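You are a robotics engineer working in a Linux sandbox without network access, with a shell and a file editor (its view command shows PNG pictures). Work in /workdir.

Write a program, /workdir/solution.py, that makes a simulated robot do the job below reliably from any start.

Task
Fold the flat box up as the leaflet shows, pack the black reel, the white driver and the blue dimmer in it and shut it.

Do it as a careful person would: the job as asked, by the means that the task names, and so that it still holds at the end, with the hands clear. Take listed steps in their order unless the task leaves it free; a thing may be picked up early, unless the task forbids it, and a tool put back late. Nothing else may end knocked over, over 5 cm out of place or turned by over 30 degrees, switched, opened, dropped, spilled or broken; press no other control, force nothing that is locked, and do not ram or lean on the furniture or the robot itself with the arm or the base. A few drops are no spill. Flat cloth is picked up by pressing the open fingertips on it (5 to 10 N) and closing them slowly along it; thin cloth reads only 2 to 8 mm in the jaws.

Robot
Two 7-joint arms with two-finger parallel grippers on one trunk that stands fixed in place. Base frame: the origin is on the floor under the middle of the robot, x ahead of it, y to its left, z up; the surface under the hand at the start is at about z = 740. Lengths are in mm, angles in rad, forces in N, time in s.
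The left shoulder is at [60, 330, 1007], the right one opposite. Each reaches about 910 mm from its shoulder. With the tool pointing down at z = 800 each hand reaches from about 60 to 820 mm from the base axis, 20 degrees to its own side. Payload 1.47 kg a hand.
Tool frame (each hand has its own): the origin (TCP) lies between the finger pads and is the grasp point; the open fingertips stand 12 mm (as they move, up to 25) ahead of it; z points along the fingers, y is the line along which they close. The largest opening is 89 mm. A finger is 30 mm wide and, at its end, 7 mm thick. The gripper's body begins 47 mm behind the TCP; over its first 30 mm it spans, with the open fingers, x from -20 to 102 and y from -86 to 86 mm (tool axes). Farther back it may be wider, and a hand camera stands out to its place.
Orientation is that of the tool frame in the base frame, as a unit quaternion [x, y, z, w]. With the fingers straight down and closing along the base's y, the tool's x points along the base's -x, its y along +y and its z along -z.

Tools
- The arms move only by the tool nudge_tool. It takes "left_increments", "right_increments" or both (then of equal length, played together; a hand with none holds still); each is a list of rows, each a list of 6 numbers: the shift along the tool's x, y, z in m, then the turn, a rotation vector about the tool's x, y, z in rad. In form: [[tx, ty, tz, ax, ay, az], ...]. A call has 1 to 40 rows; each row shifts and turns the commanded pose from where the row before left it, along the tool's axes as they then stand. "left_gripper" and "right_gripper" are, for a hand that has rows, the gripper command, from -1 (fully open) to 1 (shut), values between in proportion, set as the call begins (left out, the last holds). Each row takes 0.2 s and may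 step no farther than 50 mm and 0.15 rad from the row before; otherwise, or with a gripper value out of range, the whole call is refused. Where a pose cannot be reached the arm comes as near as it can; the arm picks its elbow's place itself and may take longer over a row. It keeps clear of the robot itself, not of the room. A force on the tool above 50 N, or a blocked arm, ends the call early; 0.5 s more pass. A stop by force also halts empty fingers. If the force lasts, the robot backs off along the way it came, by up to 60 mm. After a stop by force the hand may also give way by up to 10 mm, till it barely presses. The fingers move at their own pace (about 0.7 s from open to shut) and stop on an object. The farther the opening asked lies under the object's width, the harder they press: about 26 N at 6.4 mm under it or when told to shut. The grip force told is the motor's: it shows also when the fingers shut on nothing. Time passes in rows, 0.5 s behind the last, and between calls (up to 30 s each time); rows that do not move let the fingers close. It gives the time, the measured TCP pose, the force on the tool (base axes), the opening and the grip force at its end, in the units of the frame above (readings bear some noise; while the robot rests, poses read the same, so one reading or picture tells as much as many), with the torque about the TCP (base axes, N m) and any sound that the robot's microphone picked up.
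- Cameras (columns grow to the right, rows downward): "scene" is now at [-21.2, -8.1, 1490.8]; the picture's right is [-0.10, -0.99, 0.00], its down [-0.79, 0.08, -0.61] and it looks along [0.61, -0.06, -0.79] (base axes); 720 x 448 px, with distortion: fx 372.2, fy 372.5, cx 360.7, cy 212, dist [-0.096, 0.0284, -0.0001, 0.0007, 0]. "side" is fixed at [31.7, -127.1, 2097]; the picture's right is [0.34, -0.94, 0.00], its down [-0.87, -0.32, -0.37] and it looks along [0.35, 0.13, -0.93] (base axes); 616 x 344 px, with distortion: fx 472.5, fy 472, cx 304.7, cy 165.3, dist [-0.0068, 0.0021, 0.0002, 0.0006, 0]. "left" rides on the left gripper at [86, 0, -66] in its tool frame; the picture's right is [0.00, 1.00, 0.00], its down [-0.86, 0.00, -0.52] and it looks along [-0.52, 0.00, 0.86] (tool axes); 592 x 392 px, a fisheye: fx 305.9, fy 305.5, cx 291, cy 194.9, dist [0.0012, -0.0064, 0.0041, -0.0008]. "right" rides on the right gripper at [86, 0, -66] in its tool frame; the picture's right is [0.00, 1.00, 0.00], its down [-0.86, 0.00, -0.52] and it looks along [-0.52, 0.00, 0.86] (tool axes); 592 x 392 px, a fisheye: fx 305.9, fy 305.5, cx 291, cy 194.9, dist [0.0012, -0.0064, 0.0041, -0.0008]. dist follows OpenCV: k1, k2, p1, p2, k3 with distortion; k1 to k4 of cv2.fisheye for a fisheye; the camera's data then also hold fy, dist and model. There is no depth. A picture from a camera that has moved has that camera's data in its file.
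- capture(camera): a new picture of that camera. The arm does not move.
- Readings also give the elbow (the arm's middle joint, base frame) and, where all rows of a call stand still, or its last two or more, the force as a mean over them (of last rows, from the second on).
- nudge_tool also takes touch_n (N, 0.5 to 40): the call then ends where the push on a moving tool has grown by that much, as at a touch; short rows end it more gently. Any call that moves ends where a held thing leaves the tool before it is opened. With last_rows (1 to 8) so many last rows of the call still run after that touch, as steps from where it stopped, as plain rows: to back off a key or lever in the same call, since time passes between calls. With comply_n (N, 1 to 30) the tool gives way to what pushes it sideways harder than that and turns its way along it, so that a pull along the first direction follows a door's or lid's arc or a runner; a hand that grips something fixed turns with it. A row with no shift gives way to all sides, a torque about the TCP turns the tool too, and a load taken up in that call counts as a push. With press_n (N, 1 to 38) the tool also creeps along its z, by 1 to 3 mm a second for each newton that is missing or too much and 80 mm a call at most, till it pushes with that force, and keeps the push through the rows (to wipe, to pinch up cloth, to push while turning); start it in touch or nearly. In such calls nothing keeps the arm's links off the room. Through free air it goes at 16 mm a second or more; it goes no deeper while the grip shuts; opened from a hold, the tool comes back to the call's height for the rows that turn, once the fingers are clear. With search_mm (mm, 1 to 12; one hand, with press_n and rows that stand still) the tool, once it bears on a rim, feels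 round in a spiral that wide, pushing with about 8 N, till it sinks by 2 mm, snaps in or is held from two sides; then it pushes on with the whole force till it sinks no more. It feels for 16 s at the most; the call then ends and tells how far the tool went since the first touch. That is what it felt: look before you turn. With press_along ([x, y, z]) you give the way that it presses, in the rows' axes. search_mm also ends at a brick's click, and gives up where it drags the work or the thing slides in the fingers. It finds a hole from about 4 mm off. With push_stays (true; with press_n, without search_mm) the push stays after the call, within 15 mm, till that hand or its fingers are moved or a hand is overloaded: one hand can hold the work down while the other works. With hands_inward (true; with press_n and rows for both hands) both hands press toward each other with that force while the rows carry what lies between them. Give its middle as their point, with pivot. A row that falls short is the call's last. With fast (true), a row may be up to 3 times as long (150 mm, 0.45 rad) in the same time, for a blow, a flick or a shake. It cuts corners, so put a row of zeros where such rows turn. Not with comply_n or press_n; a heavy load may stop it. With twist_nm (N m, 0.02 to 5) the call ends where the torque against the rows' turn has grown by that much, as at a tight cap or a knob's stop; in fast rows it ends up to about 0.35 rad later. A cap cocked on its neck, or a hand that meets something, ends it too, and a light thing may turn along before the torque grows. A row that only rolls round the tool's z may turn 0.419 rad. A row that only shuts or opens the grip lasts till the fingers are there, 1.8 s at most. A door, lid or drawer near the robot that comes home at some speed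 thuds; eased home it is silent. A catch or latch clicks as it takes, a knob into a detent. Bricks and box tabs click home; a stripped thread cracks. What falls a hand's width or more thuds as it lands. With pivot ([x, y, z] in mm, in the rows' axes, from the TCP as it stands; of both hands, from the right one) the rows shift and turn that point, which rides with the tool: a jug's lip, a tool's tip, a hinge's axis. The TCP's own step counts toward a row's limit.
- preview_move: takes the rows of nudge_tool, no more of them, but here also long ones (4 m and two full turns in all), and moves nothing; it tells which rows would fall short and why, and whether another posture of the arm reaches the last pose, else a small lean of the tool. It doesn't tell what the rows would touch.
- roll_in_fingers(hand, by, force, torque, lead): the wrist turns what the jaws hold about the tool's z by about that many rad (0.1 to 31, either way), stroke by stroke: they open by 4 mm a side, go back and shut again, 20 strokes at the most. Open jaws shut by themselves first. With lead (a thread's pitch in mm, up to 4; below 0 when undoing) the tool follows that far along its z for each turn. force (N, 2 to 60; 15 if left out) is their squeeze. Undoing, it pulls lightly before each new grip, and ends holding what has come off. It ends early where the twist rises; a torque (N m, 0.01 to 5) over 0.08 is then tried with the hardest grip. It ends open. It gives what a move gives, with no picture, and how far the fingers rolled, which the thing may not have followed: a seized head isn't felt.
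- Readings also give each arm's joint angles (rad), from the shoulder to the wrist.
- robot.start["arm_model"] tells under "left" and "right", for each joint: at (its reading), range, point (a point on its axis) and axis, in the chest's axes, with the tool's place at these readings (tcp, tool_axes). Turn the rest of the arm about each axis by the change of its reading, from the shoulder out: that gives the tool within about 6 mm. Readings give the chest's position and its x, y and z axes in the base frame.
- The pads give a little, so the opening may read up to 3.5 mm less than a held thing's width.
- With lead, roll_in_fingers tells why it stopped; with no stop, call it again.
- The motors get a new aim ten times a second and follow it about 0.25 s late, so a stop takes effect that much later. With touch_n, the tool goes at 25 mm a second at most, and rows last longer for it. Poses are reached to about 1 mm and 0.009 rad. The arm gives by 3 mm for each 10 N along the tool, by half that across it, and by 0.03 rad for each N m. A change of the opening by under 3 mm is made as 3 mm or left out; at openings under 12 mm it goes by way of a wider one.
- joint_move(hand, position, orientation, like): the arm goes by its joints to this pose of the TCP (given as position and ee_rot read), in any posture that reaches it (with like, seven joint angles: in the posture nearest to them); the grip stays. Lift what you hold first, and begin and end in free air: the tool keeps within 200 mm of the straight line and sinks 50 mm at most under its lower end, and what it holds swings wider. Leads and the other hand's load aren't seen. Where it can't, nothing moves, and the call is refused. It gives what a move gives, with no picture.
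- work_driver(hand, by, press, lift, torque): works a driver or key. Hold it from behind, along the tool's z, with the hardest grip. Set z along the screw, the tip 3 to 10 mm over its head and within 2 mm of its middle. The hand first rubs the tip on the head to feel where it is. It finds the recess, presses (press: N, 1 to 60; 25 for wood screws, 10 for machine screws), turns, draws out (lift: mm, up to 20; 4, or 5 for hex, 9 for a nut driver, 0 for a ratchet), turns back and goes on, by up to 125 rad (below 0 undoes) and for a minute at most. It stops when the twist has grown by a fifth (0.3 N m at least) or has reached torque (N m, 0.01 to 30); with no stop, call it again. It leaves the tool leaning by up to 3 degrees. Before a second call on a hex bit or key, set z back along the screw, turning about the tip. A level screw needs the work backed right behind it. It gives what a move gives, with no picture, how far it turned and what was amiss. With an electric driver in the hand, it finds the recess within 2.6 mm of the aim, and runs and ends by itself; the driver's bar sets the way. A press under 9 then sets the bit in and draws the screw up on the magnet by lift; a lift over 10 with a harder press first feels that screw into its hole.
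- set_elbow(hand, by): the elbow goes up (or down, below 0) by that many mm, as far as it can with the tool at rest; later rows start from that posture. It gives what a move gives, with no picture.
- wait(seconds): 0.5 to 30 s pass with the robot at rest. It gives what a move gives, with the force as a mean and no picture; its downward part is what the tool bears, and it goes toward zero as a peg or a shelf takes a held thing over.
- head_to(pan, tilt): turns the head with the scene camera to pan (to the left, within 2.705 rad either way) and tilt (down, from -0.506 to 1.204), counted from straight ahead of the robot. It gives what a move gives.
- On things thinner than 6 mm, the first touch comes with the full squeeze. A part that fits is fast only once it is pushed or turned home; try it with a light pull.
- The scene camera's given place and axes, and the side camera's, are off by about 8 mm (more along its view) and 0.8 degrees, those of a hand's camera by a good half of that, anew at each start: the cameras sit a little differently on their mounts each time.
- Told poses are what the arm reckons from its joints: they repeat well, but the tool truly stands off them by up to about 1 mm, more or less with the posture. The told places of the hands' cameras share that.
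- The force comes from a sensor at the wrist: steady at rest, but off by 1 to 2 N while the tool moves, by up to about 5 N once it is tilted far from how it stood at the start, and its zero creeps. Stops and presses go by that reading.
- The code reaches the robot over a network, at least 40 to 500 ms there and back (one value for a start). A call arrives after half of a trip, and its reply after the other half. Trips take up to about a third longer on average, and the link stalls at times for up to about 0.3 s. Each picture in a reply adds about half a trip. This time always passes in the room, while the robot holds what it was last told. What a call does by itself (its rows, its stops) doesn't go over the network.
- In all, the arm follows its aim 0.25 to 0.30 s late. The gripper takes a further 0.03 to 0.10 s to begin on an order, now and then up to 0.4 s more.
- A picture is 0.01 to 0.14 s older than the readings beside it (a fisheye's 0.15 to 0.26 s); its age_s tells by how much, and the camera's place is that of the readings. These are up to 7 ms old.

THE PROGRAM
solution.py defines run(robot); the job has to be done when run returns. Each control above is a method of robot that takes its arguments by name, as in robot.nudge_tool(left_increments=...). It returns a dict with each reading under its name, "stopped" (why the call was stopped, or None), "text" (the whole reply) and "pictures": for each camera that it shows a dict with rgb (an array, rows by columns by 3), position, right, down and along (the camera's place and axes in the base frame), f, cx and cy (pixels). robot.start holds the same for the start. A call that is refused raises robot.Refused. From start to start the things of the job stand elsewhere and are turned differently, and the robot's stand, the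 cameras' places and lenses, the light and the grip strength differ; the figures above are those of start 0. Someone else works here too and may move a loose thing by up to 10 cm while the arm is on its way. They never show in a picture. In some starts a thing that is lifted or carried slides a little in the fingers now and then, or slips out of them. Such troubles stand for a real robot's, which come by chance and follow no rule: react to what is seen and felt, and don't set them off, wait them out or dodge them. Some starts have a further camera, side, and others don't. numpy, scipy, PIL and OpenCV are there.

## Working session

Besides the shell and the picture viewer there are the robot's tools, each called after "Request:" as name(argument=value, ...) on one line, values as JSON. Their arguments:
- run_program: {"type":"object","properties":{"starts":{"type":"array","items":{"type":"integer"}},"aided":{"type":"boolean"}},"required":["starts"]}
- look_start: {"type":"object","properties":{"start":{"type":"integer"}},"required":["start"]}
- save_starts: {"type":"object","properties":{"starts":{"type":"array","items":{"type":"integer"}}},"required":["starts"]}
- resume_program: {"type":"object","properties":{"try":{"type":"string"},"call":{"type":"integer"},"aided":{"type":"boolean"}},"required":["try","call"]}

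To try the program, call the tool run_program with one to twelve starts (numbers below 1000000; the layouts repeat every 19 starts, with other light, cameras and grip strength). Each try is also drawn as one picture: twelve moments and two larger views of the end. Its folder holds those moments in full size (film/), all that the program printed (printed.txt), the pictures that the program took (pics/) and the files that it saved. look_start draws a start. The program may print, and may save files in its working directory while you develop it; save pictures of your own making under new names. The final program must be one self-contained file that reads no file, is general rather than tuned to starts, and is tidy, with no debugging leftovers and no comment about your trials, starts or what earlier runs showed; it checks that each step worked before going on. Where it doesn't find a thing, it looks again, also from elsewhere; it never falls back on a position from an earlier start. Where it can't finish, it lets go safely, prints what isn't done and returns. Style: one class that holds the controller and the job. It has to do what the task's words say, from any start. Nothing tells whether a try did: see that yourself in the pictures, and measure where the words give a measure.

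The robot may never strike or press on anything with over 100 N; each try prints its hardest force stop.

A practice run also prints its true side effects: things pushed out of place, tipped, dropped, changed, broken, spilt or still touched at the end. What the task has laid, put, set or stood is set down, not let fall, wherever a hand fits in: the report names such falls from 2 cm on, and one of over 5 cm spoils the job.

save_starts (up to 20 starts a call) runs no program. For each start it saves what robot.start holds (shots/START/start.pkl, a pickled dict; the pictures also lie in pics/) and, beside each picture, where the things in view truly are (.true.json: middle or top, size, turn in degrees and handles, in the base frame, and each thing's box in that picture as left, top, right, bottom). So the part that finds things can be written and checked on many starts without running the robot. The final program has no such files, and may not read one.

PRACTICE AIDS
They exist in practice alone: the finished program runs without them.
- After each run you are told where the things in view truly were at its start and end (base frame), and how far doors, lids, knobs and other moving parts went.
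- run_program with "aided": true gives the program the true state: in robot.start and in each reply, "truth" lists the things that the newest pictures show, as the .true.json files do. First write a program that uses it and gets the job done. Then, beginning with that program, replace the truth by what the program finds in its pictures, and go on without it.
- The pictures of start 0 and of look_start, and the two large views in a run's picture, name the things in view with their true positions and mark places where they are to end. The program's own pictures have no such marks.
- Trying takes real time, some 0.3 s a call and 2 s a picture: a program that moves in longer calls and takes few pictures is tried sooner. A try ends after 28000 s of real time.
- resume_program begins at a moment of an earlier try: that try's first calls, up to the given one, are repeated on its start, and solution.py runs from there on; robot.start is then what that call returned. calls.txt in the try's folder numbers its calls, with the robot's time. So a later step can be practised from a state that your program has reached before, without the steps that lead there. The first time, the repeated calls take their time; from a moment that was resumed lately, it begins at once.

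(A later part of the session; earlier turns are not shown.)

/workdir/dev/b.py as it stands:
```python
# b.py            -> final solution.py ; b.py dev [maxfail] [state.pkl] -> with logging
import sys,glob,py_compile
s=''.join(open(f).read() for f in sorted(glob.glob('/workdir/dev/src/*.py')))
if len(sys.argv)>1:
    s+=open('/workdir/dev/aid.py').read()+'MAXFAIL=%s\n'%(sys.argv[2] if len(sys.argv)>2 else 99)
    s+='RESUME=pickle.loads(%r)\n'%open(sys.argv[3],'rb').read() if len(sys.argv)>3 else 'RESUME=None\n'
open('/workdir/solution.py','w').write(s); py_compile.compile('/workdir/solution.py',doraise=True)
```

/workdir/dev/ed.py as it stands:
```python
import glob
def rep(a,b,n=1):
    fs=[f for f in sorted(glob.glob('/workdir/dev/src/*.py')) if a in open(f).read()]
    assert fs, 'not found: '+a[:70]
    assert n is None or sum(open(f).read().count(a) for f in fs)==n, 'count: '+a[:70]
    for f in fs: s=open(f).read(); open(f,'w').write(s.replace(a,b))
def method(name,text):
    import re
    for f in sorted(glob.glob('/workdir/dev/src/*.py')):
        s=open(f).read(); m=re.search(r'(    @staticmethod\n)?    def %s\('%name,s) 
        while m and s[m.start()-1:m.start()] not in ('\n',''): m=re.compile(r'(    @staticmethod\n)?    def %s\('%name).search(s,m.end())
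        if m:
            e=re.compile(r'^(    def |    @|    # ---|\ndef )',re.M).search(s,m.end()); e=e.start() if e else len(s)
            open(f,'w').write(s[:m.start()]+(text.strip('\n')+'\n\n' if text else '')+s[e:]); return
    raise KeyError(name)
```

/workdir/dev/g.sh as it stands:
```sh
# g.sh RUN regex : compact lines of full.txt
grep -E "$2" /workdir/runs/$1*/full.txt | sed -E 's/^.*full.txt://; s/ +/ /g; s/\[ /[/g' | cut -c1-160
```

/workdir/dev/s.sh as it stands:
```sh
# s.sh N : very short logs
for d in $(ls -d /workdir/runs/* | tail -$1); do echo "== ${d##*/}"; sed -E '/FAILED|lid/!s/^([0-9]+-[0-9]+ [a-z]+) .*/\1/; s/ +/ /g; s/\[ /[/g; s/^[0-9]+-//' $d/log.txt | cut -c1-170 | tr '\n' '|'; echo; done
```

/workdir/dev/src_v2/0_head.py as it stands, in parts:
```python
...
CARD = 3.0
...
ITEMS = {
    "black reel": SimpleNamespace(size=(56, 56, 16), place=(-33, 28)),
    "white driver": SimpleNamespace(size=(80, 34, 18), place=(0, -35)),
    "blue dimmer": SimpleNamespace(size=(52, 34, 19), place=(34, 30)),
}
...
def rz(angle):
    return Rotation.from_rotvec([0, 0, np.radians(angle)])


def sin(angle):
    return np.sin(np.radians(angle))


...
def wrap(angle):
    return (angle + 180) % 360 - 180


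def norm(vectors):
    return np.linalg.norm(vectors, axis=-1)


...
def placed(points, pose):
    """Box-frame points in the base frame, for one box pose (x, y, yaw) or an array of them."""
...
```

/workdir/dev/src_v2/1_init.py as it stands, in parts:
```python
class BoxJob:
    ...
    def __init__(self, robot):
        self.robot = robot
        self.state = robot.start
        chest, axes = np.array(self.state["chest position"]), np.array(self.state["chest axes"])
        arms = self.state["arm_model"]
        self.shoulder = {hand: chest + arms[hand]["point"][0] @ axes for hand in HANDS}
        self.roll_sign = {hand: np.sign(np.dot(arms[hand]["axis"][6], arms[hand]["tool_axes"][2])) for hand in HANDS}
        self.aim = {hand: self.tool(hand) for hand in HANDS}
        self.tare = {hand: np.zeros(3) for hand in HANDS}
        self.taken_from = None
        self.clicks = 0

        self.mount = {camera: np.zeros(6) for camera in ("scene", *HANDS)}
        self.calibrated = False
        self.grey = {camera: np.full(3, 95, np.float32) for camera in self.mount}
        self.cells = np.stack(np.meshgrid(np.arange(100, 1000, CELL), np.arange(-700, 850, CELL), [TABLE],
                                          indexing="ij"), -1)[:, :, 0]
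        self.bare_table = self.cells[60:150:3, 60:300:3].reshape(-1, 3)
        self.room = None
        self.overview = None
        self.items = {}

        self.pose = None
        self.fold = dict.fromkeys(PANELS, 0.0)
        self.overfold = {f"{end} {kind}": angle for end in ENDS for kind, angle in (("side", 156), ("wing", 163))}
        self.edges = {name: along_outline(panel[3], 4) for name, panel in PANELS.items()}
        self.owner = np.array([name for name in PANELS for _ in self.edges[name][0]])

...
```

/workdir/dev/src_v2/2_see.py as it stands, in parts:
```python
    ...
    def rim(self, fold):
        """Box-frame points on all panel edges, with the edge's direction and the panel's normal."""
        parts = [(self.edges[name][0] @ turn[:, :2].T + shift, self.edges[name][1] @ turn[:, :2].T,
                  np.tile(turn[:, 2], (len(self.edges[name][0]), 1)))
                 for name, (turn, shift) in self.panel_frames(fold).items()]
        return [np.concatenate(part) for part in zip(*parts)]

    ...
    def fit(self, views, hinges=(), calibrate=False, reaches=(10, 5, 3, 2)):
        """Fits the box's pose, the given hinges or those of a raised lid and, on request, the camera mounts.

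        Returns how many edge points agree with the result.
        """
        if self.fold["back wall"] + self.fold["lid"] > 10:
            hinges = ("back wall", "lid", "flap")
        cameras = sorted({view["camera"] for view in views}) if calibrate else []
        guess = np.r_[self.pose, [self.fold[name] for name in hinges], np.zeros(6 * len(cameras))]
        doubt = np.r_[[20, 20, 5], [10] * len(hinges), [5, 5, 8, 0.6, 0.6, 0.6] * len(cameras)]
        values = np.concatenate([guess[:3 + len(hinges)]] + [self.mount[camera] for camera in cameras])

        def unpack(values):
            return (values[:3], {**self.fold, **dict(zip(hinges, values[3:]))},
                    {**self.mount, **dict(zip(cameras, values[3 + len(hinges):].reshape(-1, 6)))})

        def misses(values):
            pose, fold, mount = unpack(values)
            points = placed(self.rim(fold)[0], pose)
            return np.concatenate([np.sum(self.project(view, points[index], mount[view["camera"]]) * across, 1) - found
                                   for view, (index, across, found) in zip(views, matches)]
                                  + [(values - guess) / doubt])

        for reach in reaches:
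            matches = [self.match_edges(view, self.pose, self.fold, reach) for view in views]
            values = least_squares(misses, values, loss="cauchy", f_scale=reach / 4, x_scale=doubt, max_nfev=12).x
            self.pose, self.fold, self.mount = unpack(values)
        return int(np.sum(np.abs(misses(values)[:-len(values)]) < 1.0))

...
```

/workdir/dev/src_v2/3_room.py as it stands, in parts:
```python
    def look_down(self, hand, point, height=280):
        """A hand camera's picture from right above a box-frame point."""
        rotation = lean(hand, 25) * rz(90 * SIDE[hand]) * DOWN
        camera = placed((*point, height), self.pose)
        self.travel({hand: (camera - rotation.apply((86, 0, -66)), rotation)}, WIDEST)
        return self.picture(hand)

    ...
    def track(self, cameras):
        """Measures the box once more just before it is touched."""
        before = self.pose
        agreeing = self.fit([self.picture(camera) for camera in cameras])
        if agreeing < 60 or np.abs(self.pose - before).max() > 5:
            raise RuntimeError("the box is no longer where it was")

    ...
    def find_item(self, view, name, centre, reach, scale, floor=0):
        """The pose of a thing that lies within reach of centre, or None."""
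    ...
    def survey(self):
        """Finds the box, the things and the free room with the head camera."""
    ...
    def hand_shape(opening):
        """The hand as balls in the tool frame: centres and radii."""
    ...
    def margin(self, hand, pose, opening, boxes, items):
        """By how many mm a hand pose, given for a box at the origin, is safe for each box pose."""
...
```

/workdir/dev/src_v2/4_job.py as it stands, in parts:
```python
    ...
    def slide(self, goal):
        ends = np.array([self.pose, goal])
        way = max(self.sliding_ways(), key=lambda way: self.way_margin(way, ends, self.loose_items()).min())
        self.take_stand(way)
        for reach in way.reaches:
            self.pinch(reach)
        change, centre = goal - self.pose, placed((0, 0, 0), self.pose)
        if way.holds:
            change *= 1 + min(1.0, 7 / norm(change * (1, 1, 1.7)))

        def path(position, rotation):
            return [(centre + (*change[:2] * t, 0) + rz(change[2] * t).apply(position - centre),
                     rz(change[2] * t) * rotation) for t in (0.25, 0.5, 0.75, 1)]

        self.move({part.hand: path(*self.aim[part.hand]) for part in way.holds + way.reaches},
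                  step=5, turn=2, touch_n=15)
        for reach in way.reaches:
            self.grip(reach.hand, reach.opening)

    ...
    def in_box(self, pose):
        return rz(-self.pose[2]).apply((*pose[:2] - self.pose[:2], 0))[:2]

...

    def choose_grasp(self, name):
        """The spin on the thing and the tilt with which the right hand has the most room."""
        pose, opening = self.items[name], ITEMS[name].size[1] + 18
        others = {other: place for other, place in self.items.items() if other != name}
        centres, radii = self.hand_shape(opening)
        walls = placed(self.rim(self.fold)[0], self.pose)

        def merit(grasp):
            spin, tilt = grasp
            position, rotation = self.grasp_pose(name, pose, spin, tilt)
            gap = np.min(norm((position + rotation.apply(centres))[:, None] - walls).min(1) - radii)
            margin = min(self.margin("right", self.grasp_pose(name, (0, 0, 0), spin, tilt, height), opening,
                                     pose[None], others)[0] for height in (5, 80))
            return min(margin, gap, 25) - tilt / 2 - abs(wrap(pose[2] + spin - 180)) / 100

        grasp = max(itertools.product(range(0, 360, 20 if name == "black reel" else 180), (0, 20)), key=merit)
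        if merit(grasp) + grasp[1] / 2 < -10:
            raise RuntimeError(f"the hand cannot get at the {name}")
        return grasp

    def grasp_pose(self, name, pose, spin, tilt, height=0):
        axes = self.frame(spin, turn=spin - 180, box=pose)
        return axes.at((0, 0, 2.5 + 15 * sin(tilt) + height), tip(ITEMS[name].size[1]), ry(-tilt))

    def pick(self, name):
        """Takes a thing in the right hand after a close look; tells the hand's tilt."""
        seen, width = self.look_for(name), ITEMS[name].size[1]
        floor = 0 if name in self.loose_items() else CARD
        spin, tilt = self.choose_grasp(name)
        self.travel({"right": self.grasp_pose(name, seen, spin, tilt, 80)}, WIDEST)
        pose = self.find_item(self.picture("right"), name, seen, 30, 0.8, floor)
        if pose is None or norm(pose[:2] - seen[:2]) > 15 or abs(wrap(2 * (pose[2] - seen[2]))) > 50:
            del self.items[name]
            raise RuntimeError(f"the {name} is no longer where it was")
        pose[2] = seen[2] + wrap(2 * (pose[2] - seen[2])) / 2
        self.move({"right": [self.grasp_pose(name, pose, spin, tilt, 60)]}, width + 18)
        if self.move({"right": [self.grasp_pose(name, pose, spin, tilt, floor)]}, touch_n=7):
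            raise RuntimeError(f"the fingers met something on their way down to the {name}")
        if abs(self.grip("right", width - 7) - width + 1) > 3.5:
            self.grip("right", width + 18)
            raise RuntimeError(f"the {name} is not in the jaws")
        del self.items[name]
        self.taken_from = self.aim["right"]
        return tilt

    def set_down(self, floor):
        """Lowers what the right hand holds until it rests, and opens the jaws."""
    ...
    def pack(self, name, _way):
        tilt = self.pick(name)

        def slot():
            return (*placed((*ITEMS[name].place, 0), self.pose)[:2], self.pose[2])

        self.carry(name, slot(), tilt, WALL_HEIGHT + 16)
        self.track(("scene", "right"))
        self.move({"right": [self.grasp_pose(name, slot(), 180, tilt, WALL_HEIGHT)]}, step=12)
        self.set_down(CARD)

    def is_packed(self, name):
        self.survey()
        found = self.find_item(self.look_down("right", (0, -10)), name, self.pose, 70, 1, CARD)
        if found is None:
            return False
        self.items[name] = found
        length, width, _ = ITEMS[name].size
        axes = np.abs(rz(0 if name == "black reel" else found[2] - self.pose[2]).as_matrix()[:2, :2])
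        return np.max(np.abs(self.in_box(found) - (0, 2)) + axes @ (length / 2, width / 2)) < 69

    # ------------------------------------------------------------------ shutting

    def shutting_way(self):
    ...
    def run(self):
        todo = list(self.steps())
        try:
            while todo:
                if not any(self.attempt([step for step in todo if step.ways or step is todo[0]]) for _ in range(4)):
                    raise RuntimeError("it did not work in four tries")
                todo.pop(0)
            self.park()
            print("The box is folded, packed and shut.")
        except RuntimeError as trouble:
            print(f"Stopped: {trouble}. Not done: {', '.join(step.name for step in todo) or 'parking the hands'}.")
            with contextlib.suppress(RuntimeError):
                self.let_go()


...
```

View /workdir/dev/a.png

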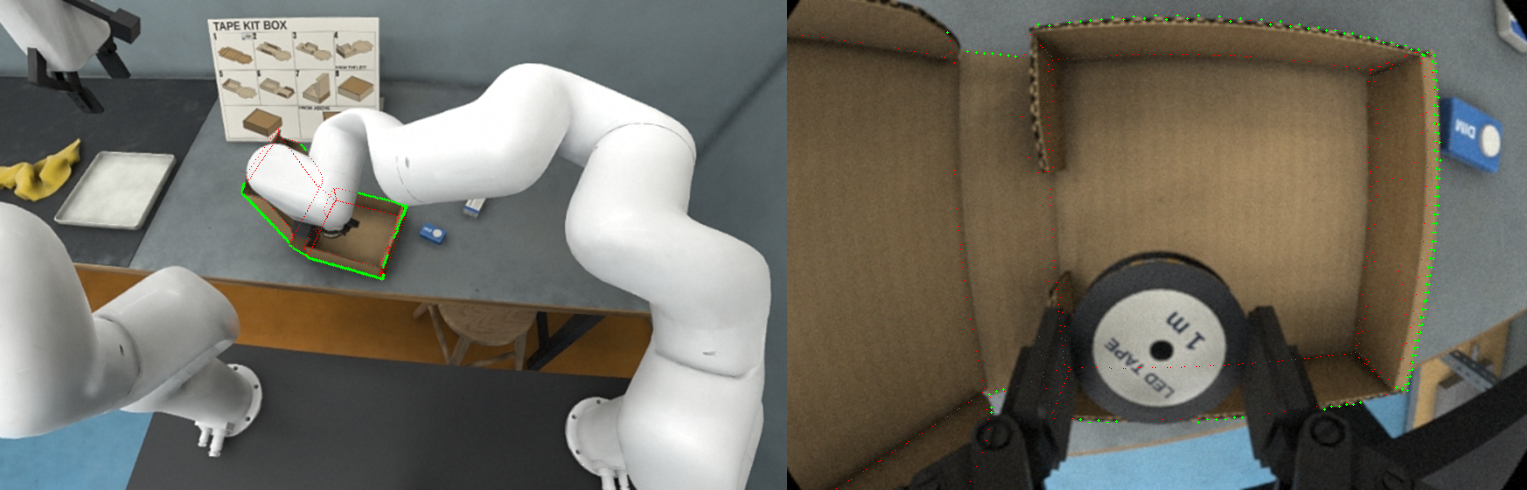

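```bash
cd /workdir && cat > /tmp/e.py <<'E'
exec(open('/workdir/dev/ed.py').read())
rep('''        if self.fold["back wall"] + self.fold["lid"] > 10:
            hinges''','''        if self.fold["back wall"] + self.fold["lid"] > 10 and len(views) > 1:
            hinges''')
rep('np.abs(self.pose - before).max() > 5:','np.abs(self.pose - before).max() > 7:')
rep('step=5, turn=2, touch_n=15)','step=5, turn=2, touch_n=30 if way.holds else 15)')
method('choose_grasp','''    def choose_grasp(self, name):
        """The spin on the thing and the tilt with which the right hand has the most room, and that room."""
        pose, opening = self.items[name], ITEMS[name].size[1] + 18
        others = {other: place for other, place in self.items.items() if other != name}
        centres, radii = self.hand_shape(opening)
        walls = placed(self.rim(self.fold)[0], self.pose)

        def room(spin, tilt, height):
            position, rotation = self.grasp_pose(name, pose, spin, tilt, height)
            gap = np.min(norm((position + rotation.apply(centres))[:, None] - walls).min(1) - radii)
            stance = self.grasp_pose(name, (0, 0, 0), spin, tilt, height)
            return min(self.margin("right", stance, opening, pose[None], others)[0], gap, 25)

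        grasps = [(spin, tilt, min(room(spin, tilt, height) for height in (5, 40, 80)))
                  for spin in range(0, 360, 20 if name == "black reel" else 180) for tilt in (0, -10, 20, 30)]
        return max(grasps, key=lambda grasp: grasp[2] - abs(grasp[1]) / 2 - abs(wrap(pose[2] + grasp[0] - 180)) / 100)
''')
rep('2.5 + 15 * sin(tilt) + height','2.5 + 15 * abs(sin(tilt)) + height')
rep('''        spin, tilt = self.choose_grasp(name)
''','''        spin, tilt, room = self.choose_grasp(name)
        if room < -25:
            raise RuntimeError(f"the hand cannot get at the {name}")
''')
rep('''        self.set_down(CARD)

''','''        self.set_down(CARD)
        self.laid.add(name)

''')
rep('''        self.items = {}
''','''        self.items = {}
        self.laid = set()
''')
method('is_packed','''    def is_packed(self, name):
        """A thing that only fell into the box is taken up again, if the hand has room for that."""
        self.survey()
        found = self.find_item(self.look_down("right", (0, -10)), name, self.pose, 70, 1, CARD)
        if found is None:
            return False
        self.items[name] = found
        length, width, _ = ITEMS[name].size
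        axes = np.abs(rz(0 if name == "black reel" else found[2] - self.pose[2]).as_matrix()[:2, :2])
        inside = np.max(np.abs(self.in_box(found) - (0, 2)) + axes @ (length / 2, width / 2)) < 69
        return inside and (name in self.laid or self.choose_grasp(name)[2] < -5)
''')
rep('''for _ in range(4)):
                    raise RuntimeError("it did not work in four tries")''','''for _ in range(6)):
                    raise RuntimeError("it did not work in six tries")''')
E
python3 /tmp/e.py; python3 dev/b.py dev 4; sh dev/g.sh 045_start14 '^ *!? ?(17[5-9]|18[0-8]) .*(slide|TRACK|pinch|!|at )'
```

```text
175 pinch L[-80.4 -29.1 24. ] F[0.3 0.1 -0.3] w29.5 
176 pinch L[-80.7 -29.9 23.4] F[0.4 -0.1 -0.5] w2.8 NS=90 [469. 232. 30.]
177 slide L[-95.8 85.2 23.5] F[0.3 0.1 -0.2] w2.8 BW=-177 [428. 243. -30.]
178 slide L[-94.6 85.4 24.5] F[-0.1 0.2 -0.4] w30.0 
181 slide [436. 229.6 -17.7] -> [428. 241.6 -30. ]
184 TRACK [8. -13.4 12.3] [6.3 -17.2 11.7]
```

Request:
run_program(starts=[11,16,17], aided=true)

```text
start 11: the program ran to its end; ended at 1335 s after 490 calls; force stops 0; side effects: none; picture: runs/046_start11/film.png
truly, at the start (base frame, mm): flat box middle [349.0, 69.0, 741.0], turned -27.0 degrees; black reel middle [236.0, -257.0, 748.0], turned -10.0 degrees; flat box inside top [350.0, 71.0, 743.0], turned -27.0 degrees; white driver middle [366.0, -203.0, 749.0], turned 96.0 degrees; blue dimmer middle [457.0, -272.0, 749.0], turned 77.0 degrees; flat box right side middle [443.0, 21.0, 741.0], turned to 0.0 degrees (shut 90.0, open 0.0); flat box right back ear middle [494.0, 119.0, 741.0], turned to 0.0 degrees (shut 90.0, open 0.0); flat box back wall middle [400.0, 168.0, 741.0], turned to -0.0 degrees (shut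 90.0, open 0.0); flat box right front ear middle [392.0, -79.0, 741.0], turned to -0.0 degrees (shut 90.0, open 0.0); flat box right lid wing middle [536.0, 221.0, 741.0], turned to 0.0 degrees (shut 90.0, open 0.0); flat box front wall middle [298.0, -30.0, 741.0], turned to -0.0 degrees (shut 90.0, open 0.0); flat box lid middle [449.0, 262.0, 741.0], turned to 0.0 degrees (shut 90.0, open 0.0); flat box left side middle [255.0, 118.0, 741.0], turned to -0.0 degrees (shut 90.0, open 0.0); flat box wall top middle [285.0, -54.0, 741.0], turned to -0.0 degrees (shut 90.0, open 0.0); flat box left back ear middle [306.0, 216.0, 741.0], turned to 0.0 degrees (shut 90.0, open 0.0); box leaflet middle [746.0, 140.0, 873.0], turned -86.0 degrees
truly, at the end (base frame, mm): flat box middle [476.0, 97.0, 741.0], turned 12.0 degrees; black reel middle [439.0, 118.0, 751.0], turned -18.0 degrees; flat box inside top [476.0, 99.0, 743.0], turned 12.0 degrees; white driver middle [483.0, 63.0, 752.0], turned -169.0 degrees; blue dimmer middle [503.0, 132.0, 752.0], turned 11.0 degrees; white tray middle [410.0, 628.0, 753.0], turned -90.0 degrees
truly, parts that move: flat box right side turns from 90 (shut) to 0 (open) degrees: 0 at the start, 0 to 159.9 on the way, 91.5 at the end; flat box right back ear turns from 90 (shut) to 0 (open) degrees: 0 at the start, -75.6 to 162.7 on the way, 89.5 at the end; flat box back wall turns from 90 (shut) to 0 (open) degrees: -0 at the start, -0.9 to 90.7 on the way, 87.4 at the end; flat box right front ear turns from 90 (shut) to 0 (open) degrees: -0 at the start, -75.6 to 161 on the way, 89.6 at the end; flat box right lid wing turns from 90 (shut) to 0 (open) degrees: 0 at the start, 0 to 164.3 on the way, 95.6 at the end; flat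 box front wall turns from 90 (shut) to 0 (open) degrees: -0 at the start, -0 to 90.6 on the way, 89.4 at the end; flat box lid turns from 90 (shut) to 0 (open) degrees: 0 at the start, 0 to 92.9 on the way, 92.9 at the end; flat box left side turns from 90 (shut) to 0 (open) degrees: -0 at the start, -0 to 159 on the way, 91.1 at the end
The box is folded, packed and shut.

start 16: the program ran to its end; ended at 1255 s after 487 calls; force stops 0; side effects: none; picture: runs/046_start16/film.png
truly, at the start (base frame, mm): flat box middle [478.0, 124.0, 741.0], turned -15.0 degrees; black reel middle [486.0, -155.0, 748.0], turned -94.0 degrees; flat box inside top [479.0, 126.0, 743.0], turned -15.0 degrees; white driver middle [671.0, -30.0, 749.0], turned -105.0 degrees; blue dimmer middle [652.0, -139.0, 749.0], turned -10.0 degrees; flat box inner wall middle [434.0, -37.0, 741.0], turned to 0.0 degrees (shut 90.0, open 0.0); flat box left side middle [376.0, 152.0, 741.0], turned to -0.0 degrees (shut 90.0, open 0.0); flat box wall top middle [442.0, -10.0, 741.0], turned to -0.0 degrees (shut 90.0, open 0.0); flat box left front ear middle [346.0, 43.0, 741.0], turned to -0.0 degrees (shut 90.0, open 0.0); flat box left back ear middle [405.0, 259.0, 741.0], turned to 0.0 degrees (shut 90.0, open 0.0); flat box front wall middle [449.0, 17.0, 741.0], turned to -0.0 degrees (shut 90.0, open 0.0); flat box right front ear middle [551.0, -12.0, 741.0], turned to -0.0 degrees (shut 90.0, open 0.0); flat box back wall middle [507.0, 231.0, 741.0], turned to -0.0 degrees (shut 90.0, open 0.0); flat box right side middle [581.0, 96.0, 741.0], turned to 0.0 degrees (shut 90.0, open 0.0); flat box left lid wing middle [444.0, 362.0, 741.0], turned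 to 0.0 degrees (shut 90.0, open 0.0); flat box right back ear middle [610.0, 203.0, 741.0], turned to 0.0 degrees (shut 90.0, open 0.0)
truly, at the end (base frame, mm): flat box middle [470.0, 119.0, 741.0], turned -12.0 degrees; black reel middle [446.0, 157.0, 751.0], turned -107.0 degrees; flat box inside top [470.0, 121.0, 743.0], turned -12.0 degrees; white driver middle [464.0, 85.0, 752.0], turned -13.0 degrees; blue dimmer middle [511.0, 144.0, 752.0], turned -13.0 degrees
truly, parts that move: flat box inner wall turns from 90 (shut) to 0 (open) degrees: 0 at the start, 0 to 108.4 on the way, 90.1 at the end; flat box left side turns from 90 (shut) to 0 (open) degrees: -0 at the start, -0 to 157.5 on the way, 91.1 at the end; flat box wall top turns from 90 (shut) to 0 (open) degrees: -0 at the start, -0 to 97.8 on the way, 89.1 at the end; flat box left front ear turns from 90 (shut) to 0 (open) degrees: -0 at the start, -68.1 to 161.3 on the way, 89.6 at the end; flat box left back ear turns from 90 (shut) to 0 (open) degrees: 0 at the start, -68 to 160.6 on the way, 89.7 at the end; flat box front wall turns from 90 (shut) to 0 (open) degrees: -0 at the start, -0 to 90.6 on the way, 89.4 at the end; flat box right front ear turns from 90 (shut) to 0 (open) degrees: -0 at the start, -76.2 to 162.4 on the way, 89.6 at the end; flat box back wall turns from 90 (shut) to 0 (open) degrees: -0 at the start, -0.5 to 90.6 on the way, 87.5 at the end
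While trying to pack the blue dimmer: the blue dimmer is not in the jaws
The box is folded, packed and shut.

start 17: the program ran to its end; ended at 1129 s after 480 calls; force stops 0; side effects: none; picture: runs/046_start17/film.png
truly, at the start (base frame, mm): flat box middle [526.0, 218.0, 741.0], turned 14.0 degrees; black reel middle [441.0, -97.0, 748.0], turned 175.0 degrees; flat box inside top [525.0, 220.0, 743.0], turned 14.0 degrees; white driver middle [619.0, -241.0, 749.0], turned 55.0 degrees; blue dimmer middle [600.0, -66.0, 749.0], turned -147.0 degrees; flat box left side middle [423.0, 193.0, 741.0], turned to 0.0 degrees (shut 90.0, open 0.0); flat box left back ear middle [396.0, 300.0, 741.0], turned to 0.0 degrees (shut 90.0, open 0.0); flat box left front ear middle [450.0, 83.0, 741.0], turned to -0.0 degrees (shut 90.0, open 0.0); flat box back wall middle [499.0, 326.0, 741.0], turned to -0.0 degrees (shut 90.0, open 0.0); flat box front wall middle [553.0, 110.0, 741.0], turned to -0.0 degrees (shut 90.0, open 0.0); flat box wall top middle [559.0, 83.0, 741.0], turned to -0.0 degrees (shut 90.0, open 0.0); flat box left lid wing middle [380.0, 409.0, 741.0], turned to 0.0 degrees (shut 90.0, open 0.0); flat box right side middle [629.0, 243.0, 741.0], turned to 0.0 degrees (shut 90.0, open 0.0); flat box inner wall middle [566.0, 56.0, 741.0], turned to 0.0 degrees (shut 90.0, open 0.0); flat box lid middle [474.0, 429.0, 741.0], turned to 0.0 degrees (shut 90.0, open 0.0); flat box right back ear middle [602.0, 351.0, 741.0], turned to 0.0 degrees (shut 90.0, open 0.0)
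truly, at the end (base frame, mm): flat box middle [432.0, 136.0, 741.0], turned -12.0 degrees; black reel middle [406.0, 172.0, 751.0], turned 163.0 degrees; flat box inside top [432.0, 138.0, 743.0], turned -12.0 degrees; white driver middle [426.0, 103.0, 752.0], turned -12.0 degrees; blue dimmer middle [473.0, 160.0, 752.0], turned 168.0 degrees
truly, parts that move: flat box left side turns from 90 (shut) to 0 (open) degrees: 0 at the start, 0 to 158.4 on the way, 90.4 at the end; flat box left back ear turns from 90 (shut) to 0 (open) degrees: 0 at the start, -71 to 160.9 on the way, 89.5 at the end; flat box left front ear turns from 90 (shut) to 0 (open) degrees: -0 at the start, -71.1 to 161.6 on the way, 89.6 at the end; flat box back wall turns from 90 (shut) to 0 (open) degrees: -0 at the start, -0.8 to 90.6 on the way, 87.5 at the end; flat box front wall turns from 90 (shut) to 0 (open) degrees: -0 at the start, -0 to 90.6 on the way, 89.4 at the end; flat box wall top turns from 90 (shut) to 0 (open) degrees: -0 at the start, -0 to 97.9 on the way, 87.7 at the end; flat box left lid wing turns from 90 (shut) to 0 (open) degrees: 0 at the start, 0 to 159.8 on the way, 92.3 at the end; flat box right side turns from 90 (shut) to 0 (open) degrees: 0 at the start, 0 to 160.1 on the way, 91.5 at the end
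The box is folded, packed and shut.
```

```bash
cd /workdir; sh dev/s.sh 3
```

```text
== 046_start11
23 blank|24 slide [349.7 69. -27.2] -> [405.7 105. -24. ]|37 slide [362.2 77. -26.8] -> [402.2 89. -18. ]|83 side|115 side|117 slide [400.3 89.3 -20.1] -> [416.3 77.3 12. ]|146 ear|167 ear|191 ear|214 ear| ! 254 ['heard: click, click']|266 over|268 slide [418.3 77.3 11.6] -> [474.3 101.3 12. ]|308 wing|339 wing|368 flap|397 wall|417 reel|437 driver|457 dimmer|489 lid BW86/87 L92/93 F88/87 NBE92/90 FBE89/90|PRINT The box is folded, packed and shut.|end 1335.3 elbow -539.9 210|
== 046_start16
24 blank|25 slide [478.5 123.6 -15.6] -> [534.5 195.6 -18. ]|73 side|107 side|129 ear|151 ear|153 slide [539.4 193.9 -17.8] -> [467.4 121.9 -12. ]|183 ear|206 ear| ! 247 ['heard: click, click']|261 over|292 wing|323 wing|352 flap|381 wall|401 reel|421 driver|PRINT While trying to pack the blue dimmer: the blue dimmer is not in the jaws|434 dimmer FAILED |454 dimmer|486 lid BW87/88 L92/93 F88/86 NBE86/90 FBE92/90|PRINT The box is folded, packed and shut.|end 1254.9 elbow -426.0 2|
== 046_start17
24 blank|54 side|56 slide [528.5 218.7 14.1] -> [528.5 218.7 30. ]|99 side|124 ear|146 ear|148 slide [529.9 219.1 31. ] -> [393.9 183.1 -6. ]|178 ear|200 ear| ! 243 ['heard: click, click']|257 over|259 slide [397.1 183.7 -6.7] -> [429.1 135.7 -12. ]|298 wing|329 wing|358 flap|387 wall|407 reel|427 driver|447 dimmer|479 lid BW88/88 L91/94 F88/86 NBE89/90 FBE89/90|PRINT The box is folded, packed and shut.|end 1129.3 elbow -432.2 1|
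```

```bash
cd /workdir && wc -l dev/src/*.py
```

```text
  144 dev/src/0_head.py
  182 dev/src/1_init.py
  163 dev/src/2_see.py
  264 dev/src/3_room.py
  583 dev/src/4_job.py
 1336 total
```

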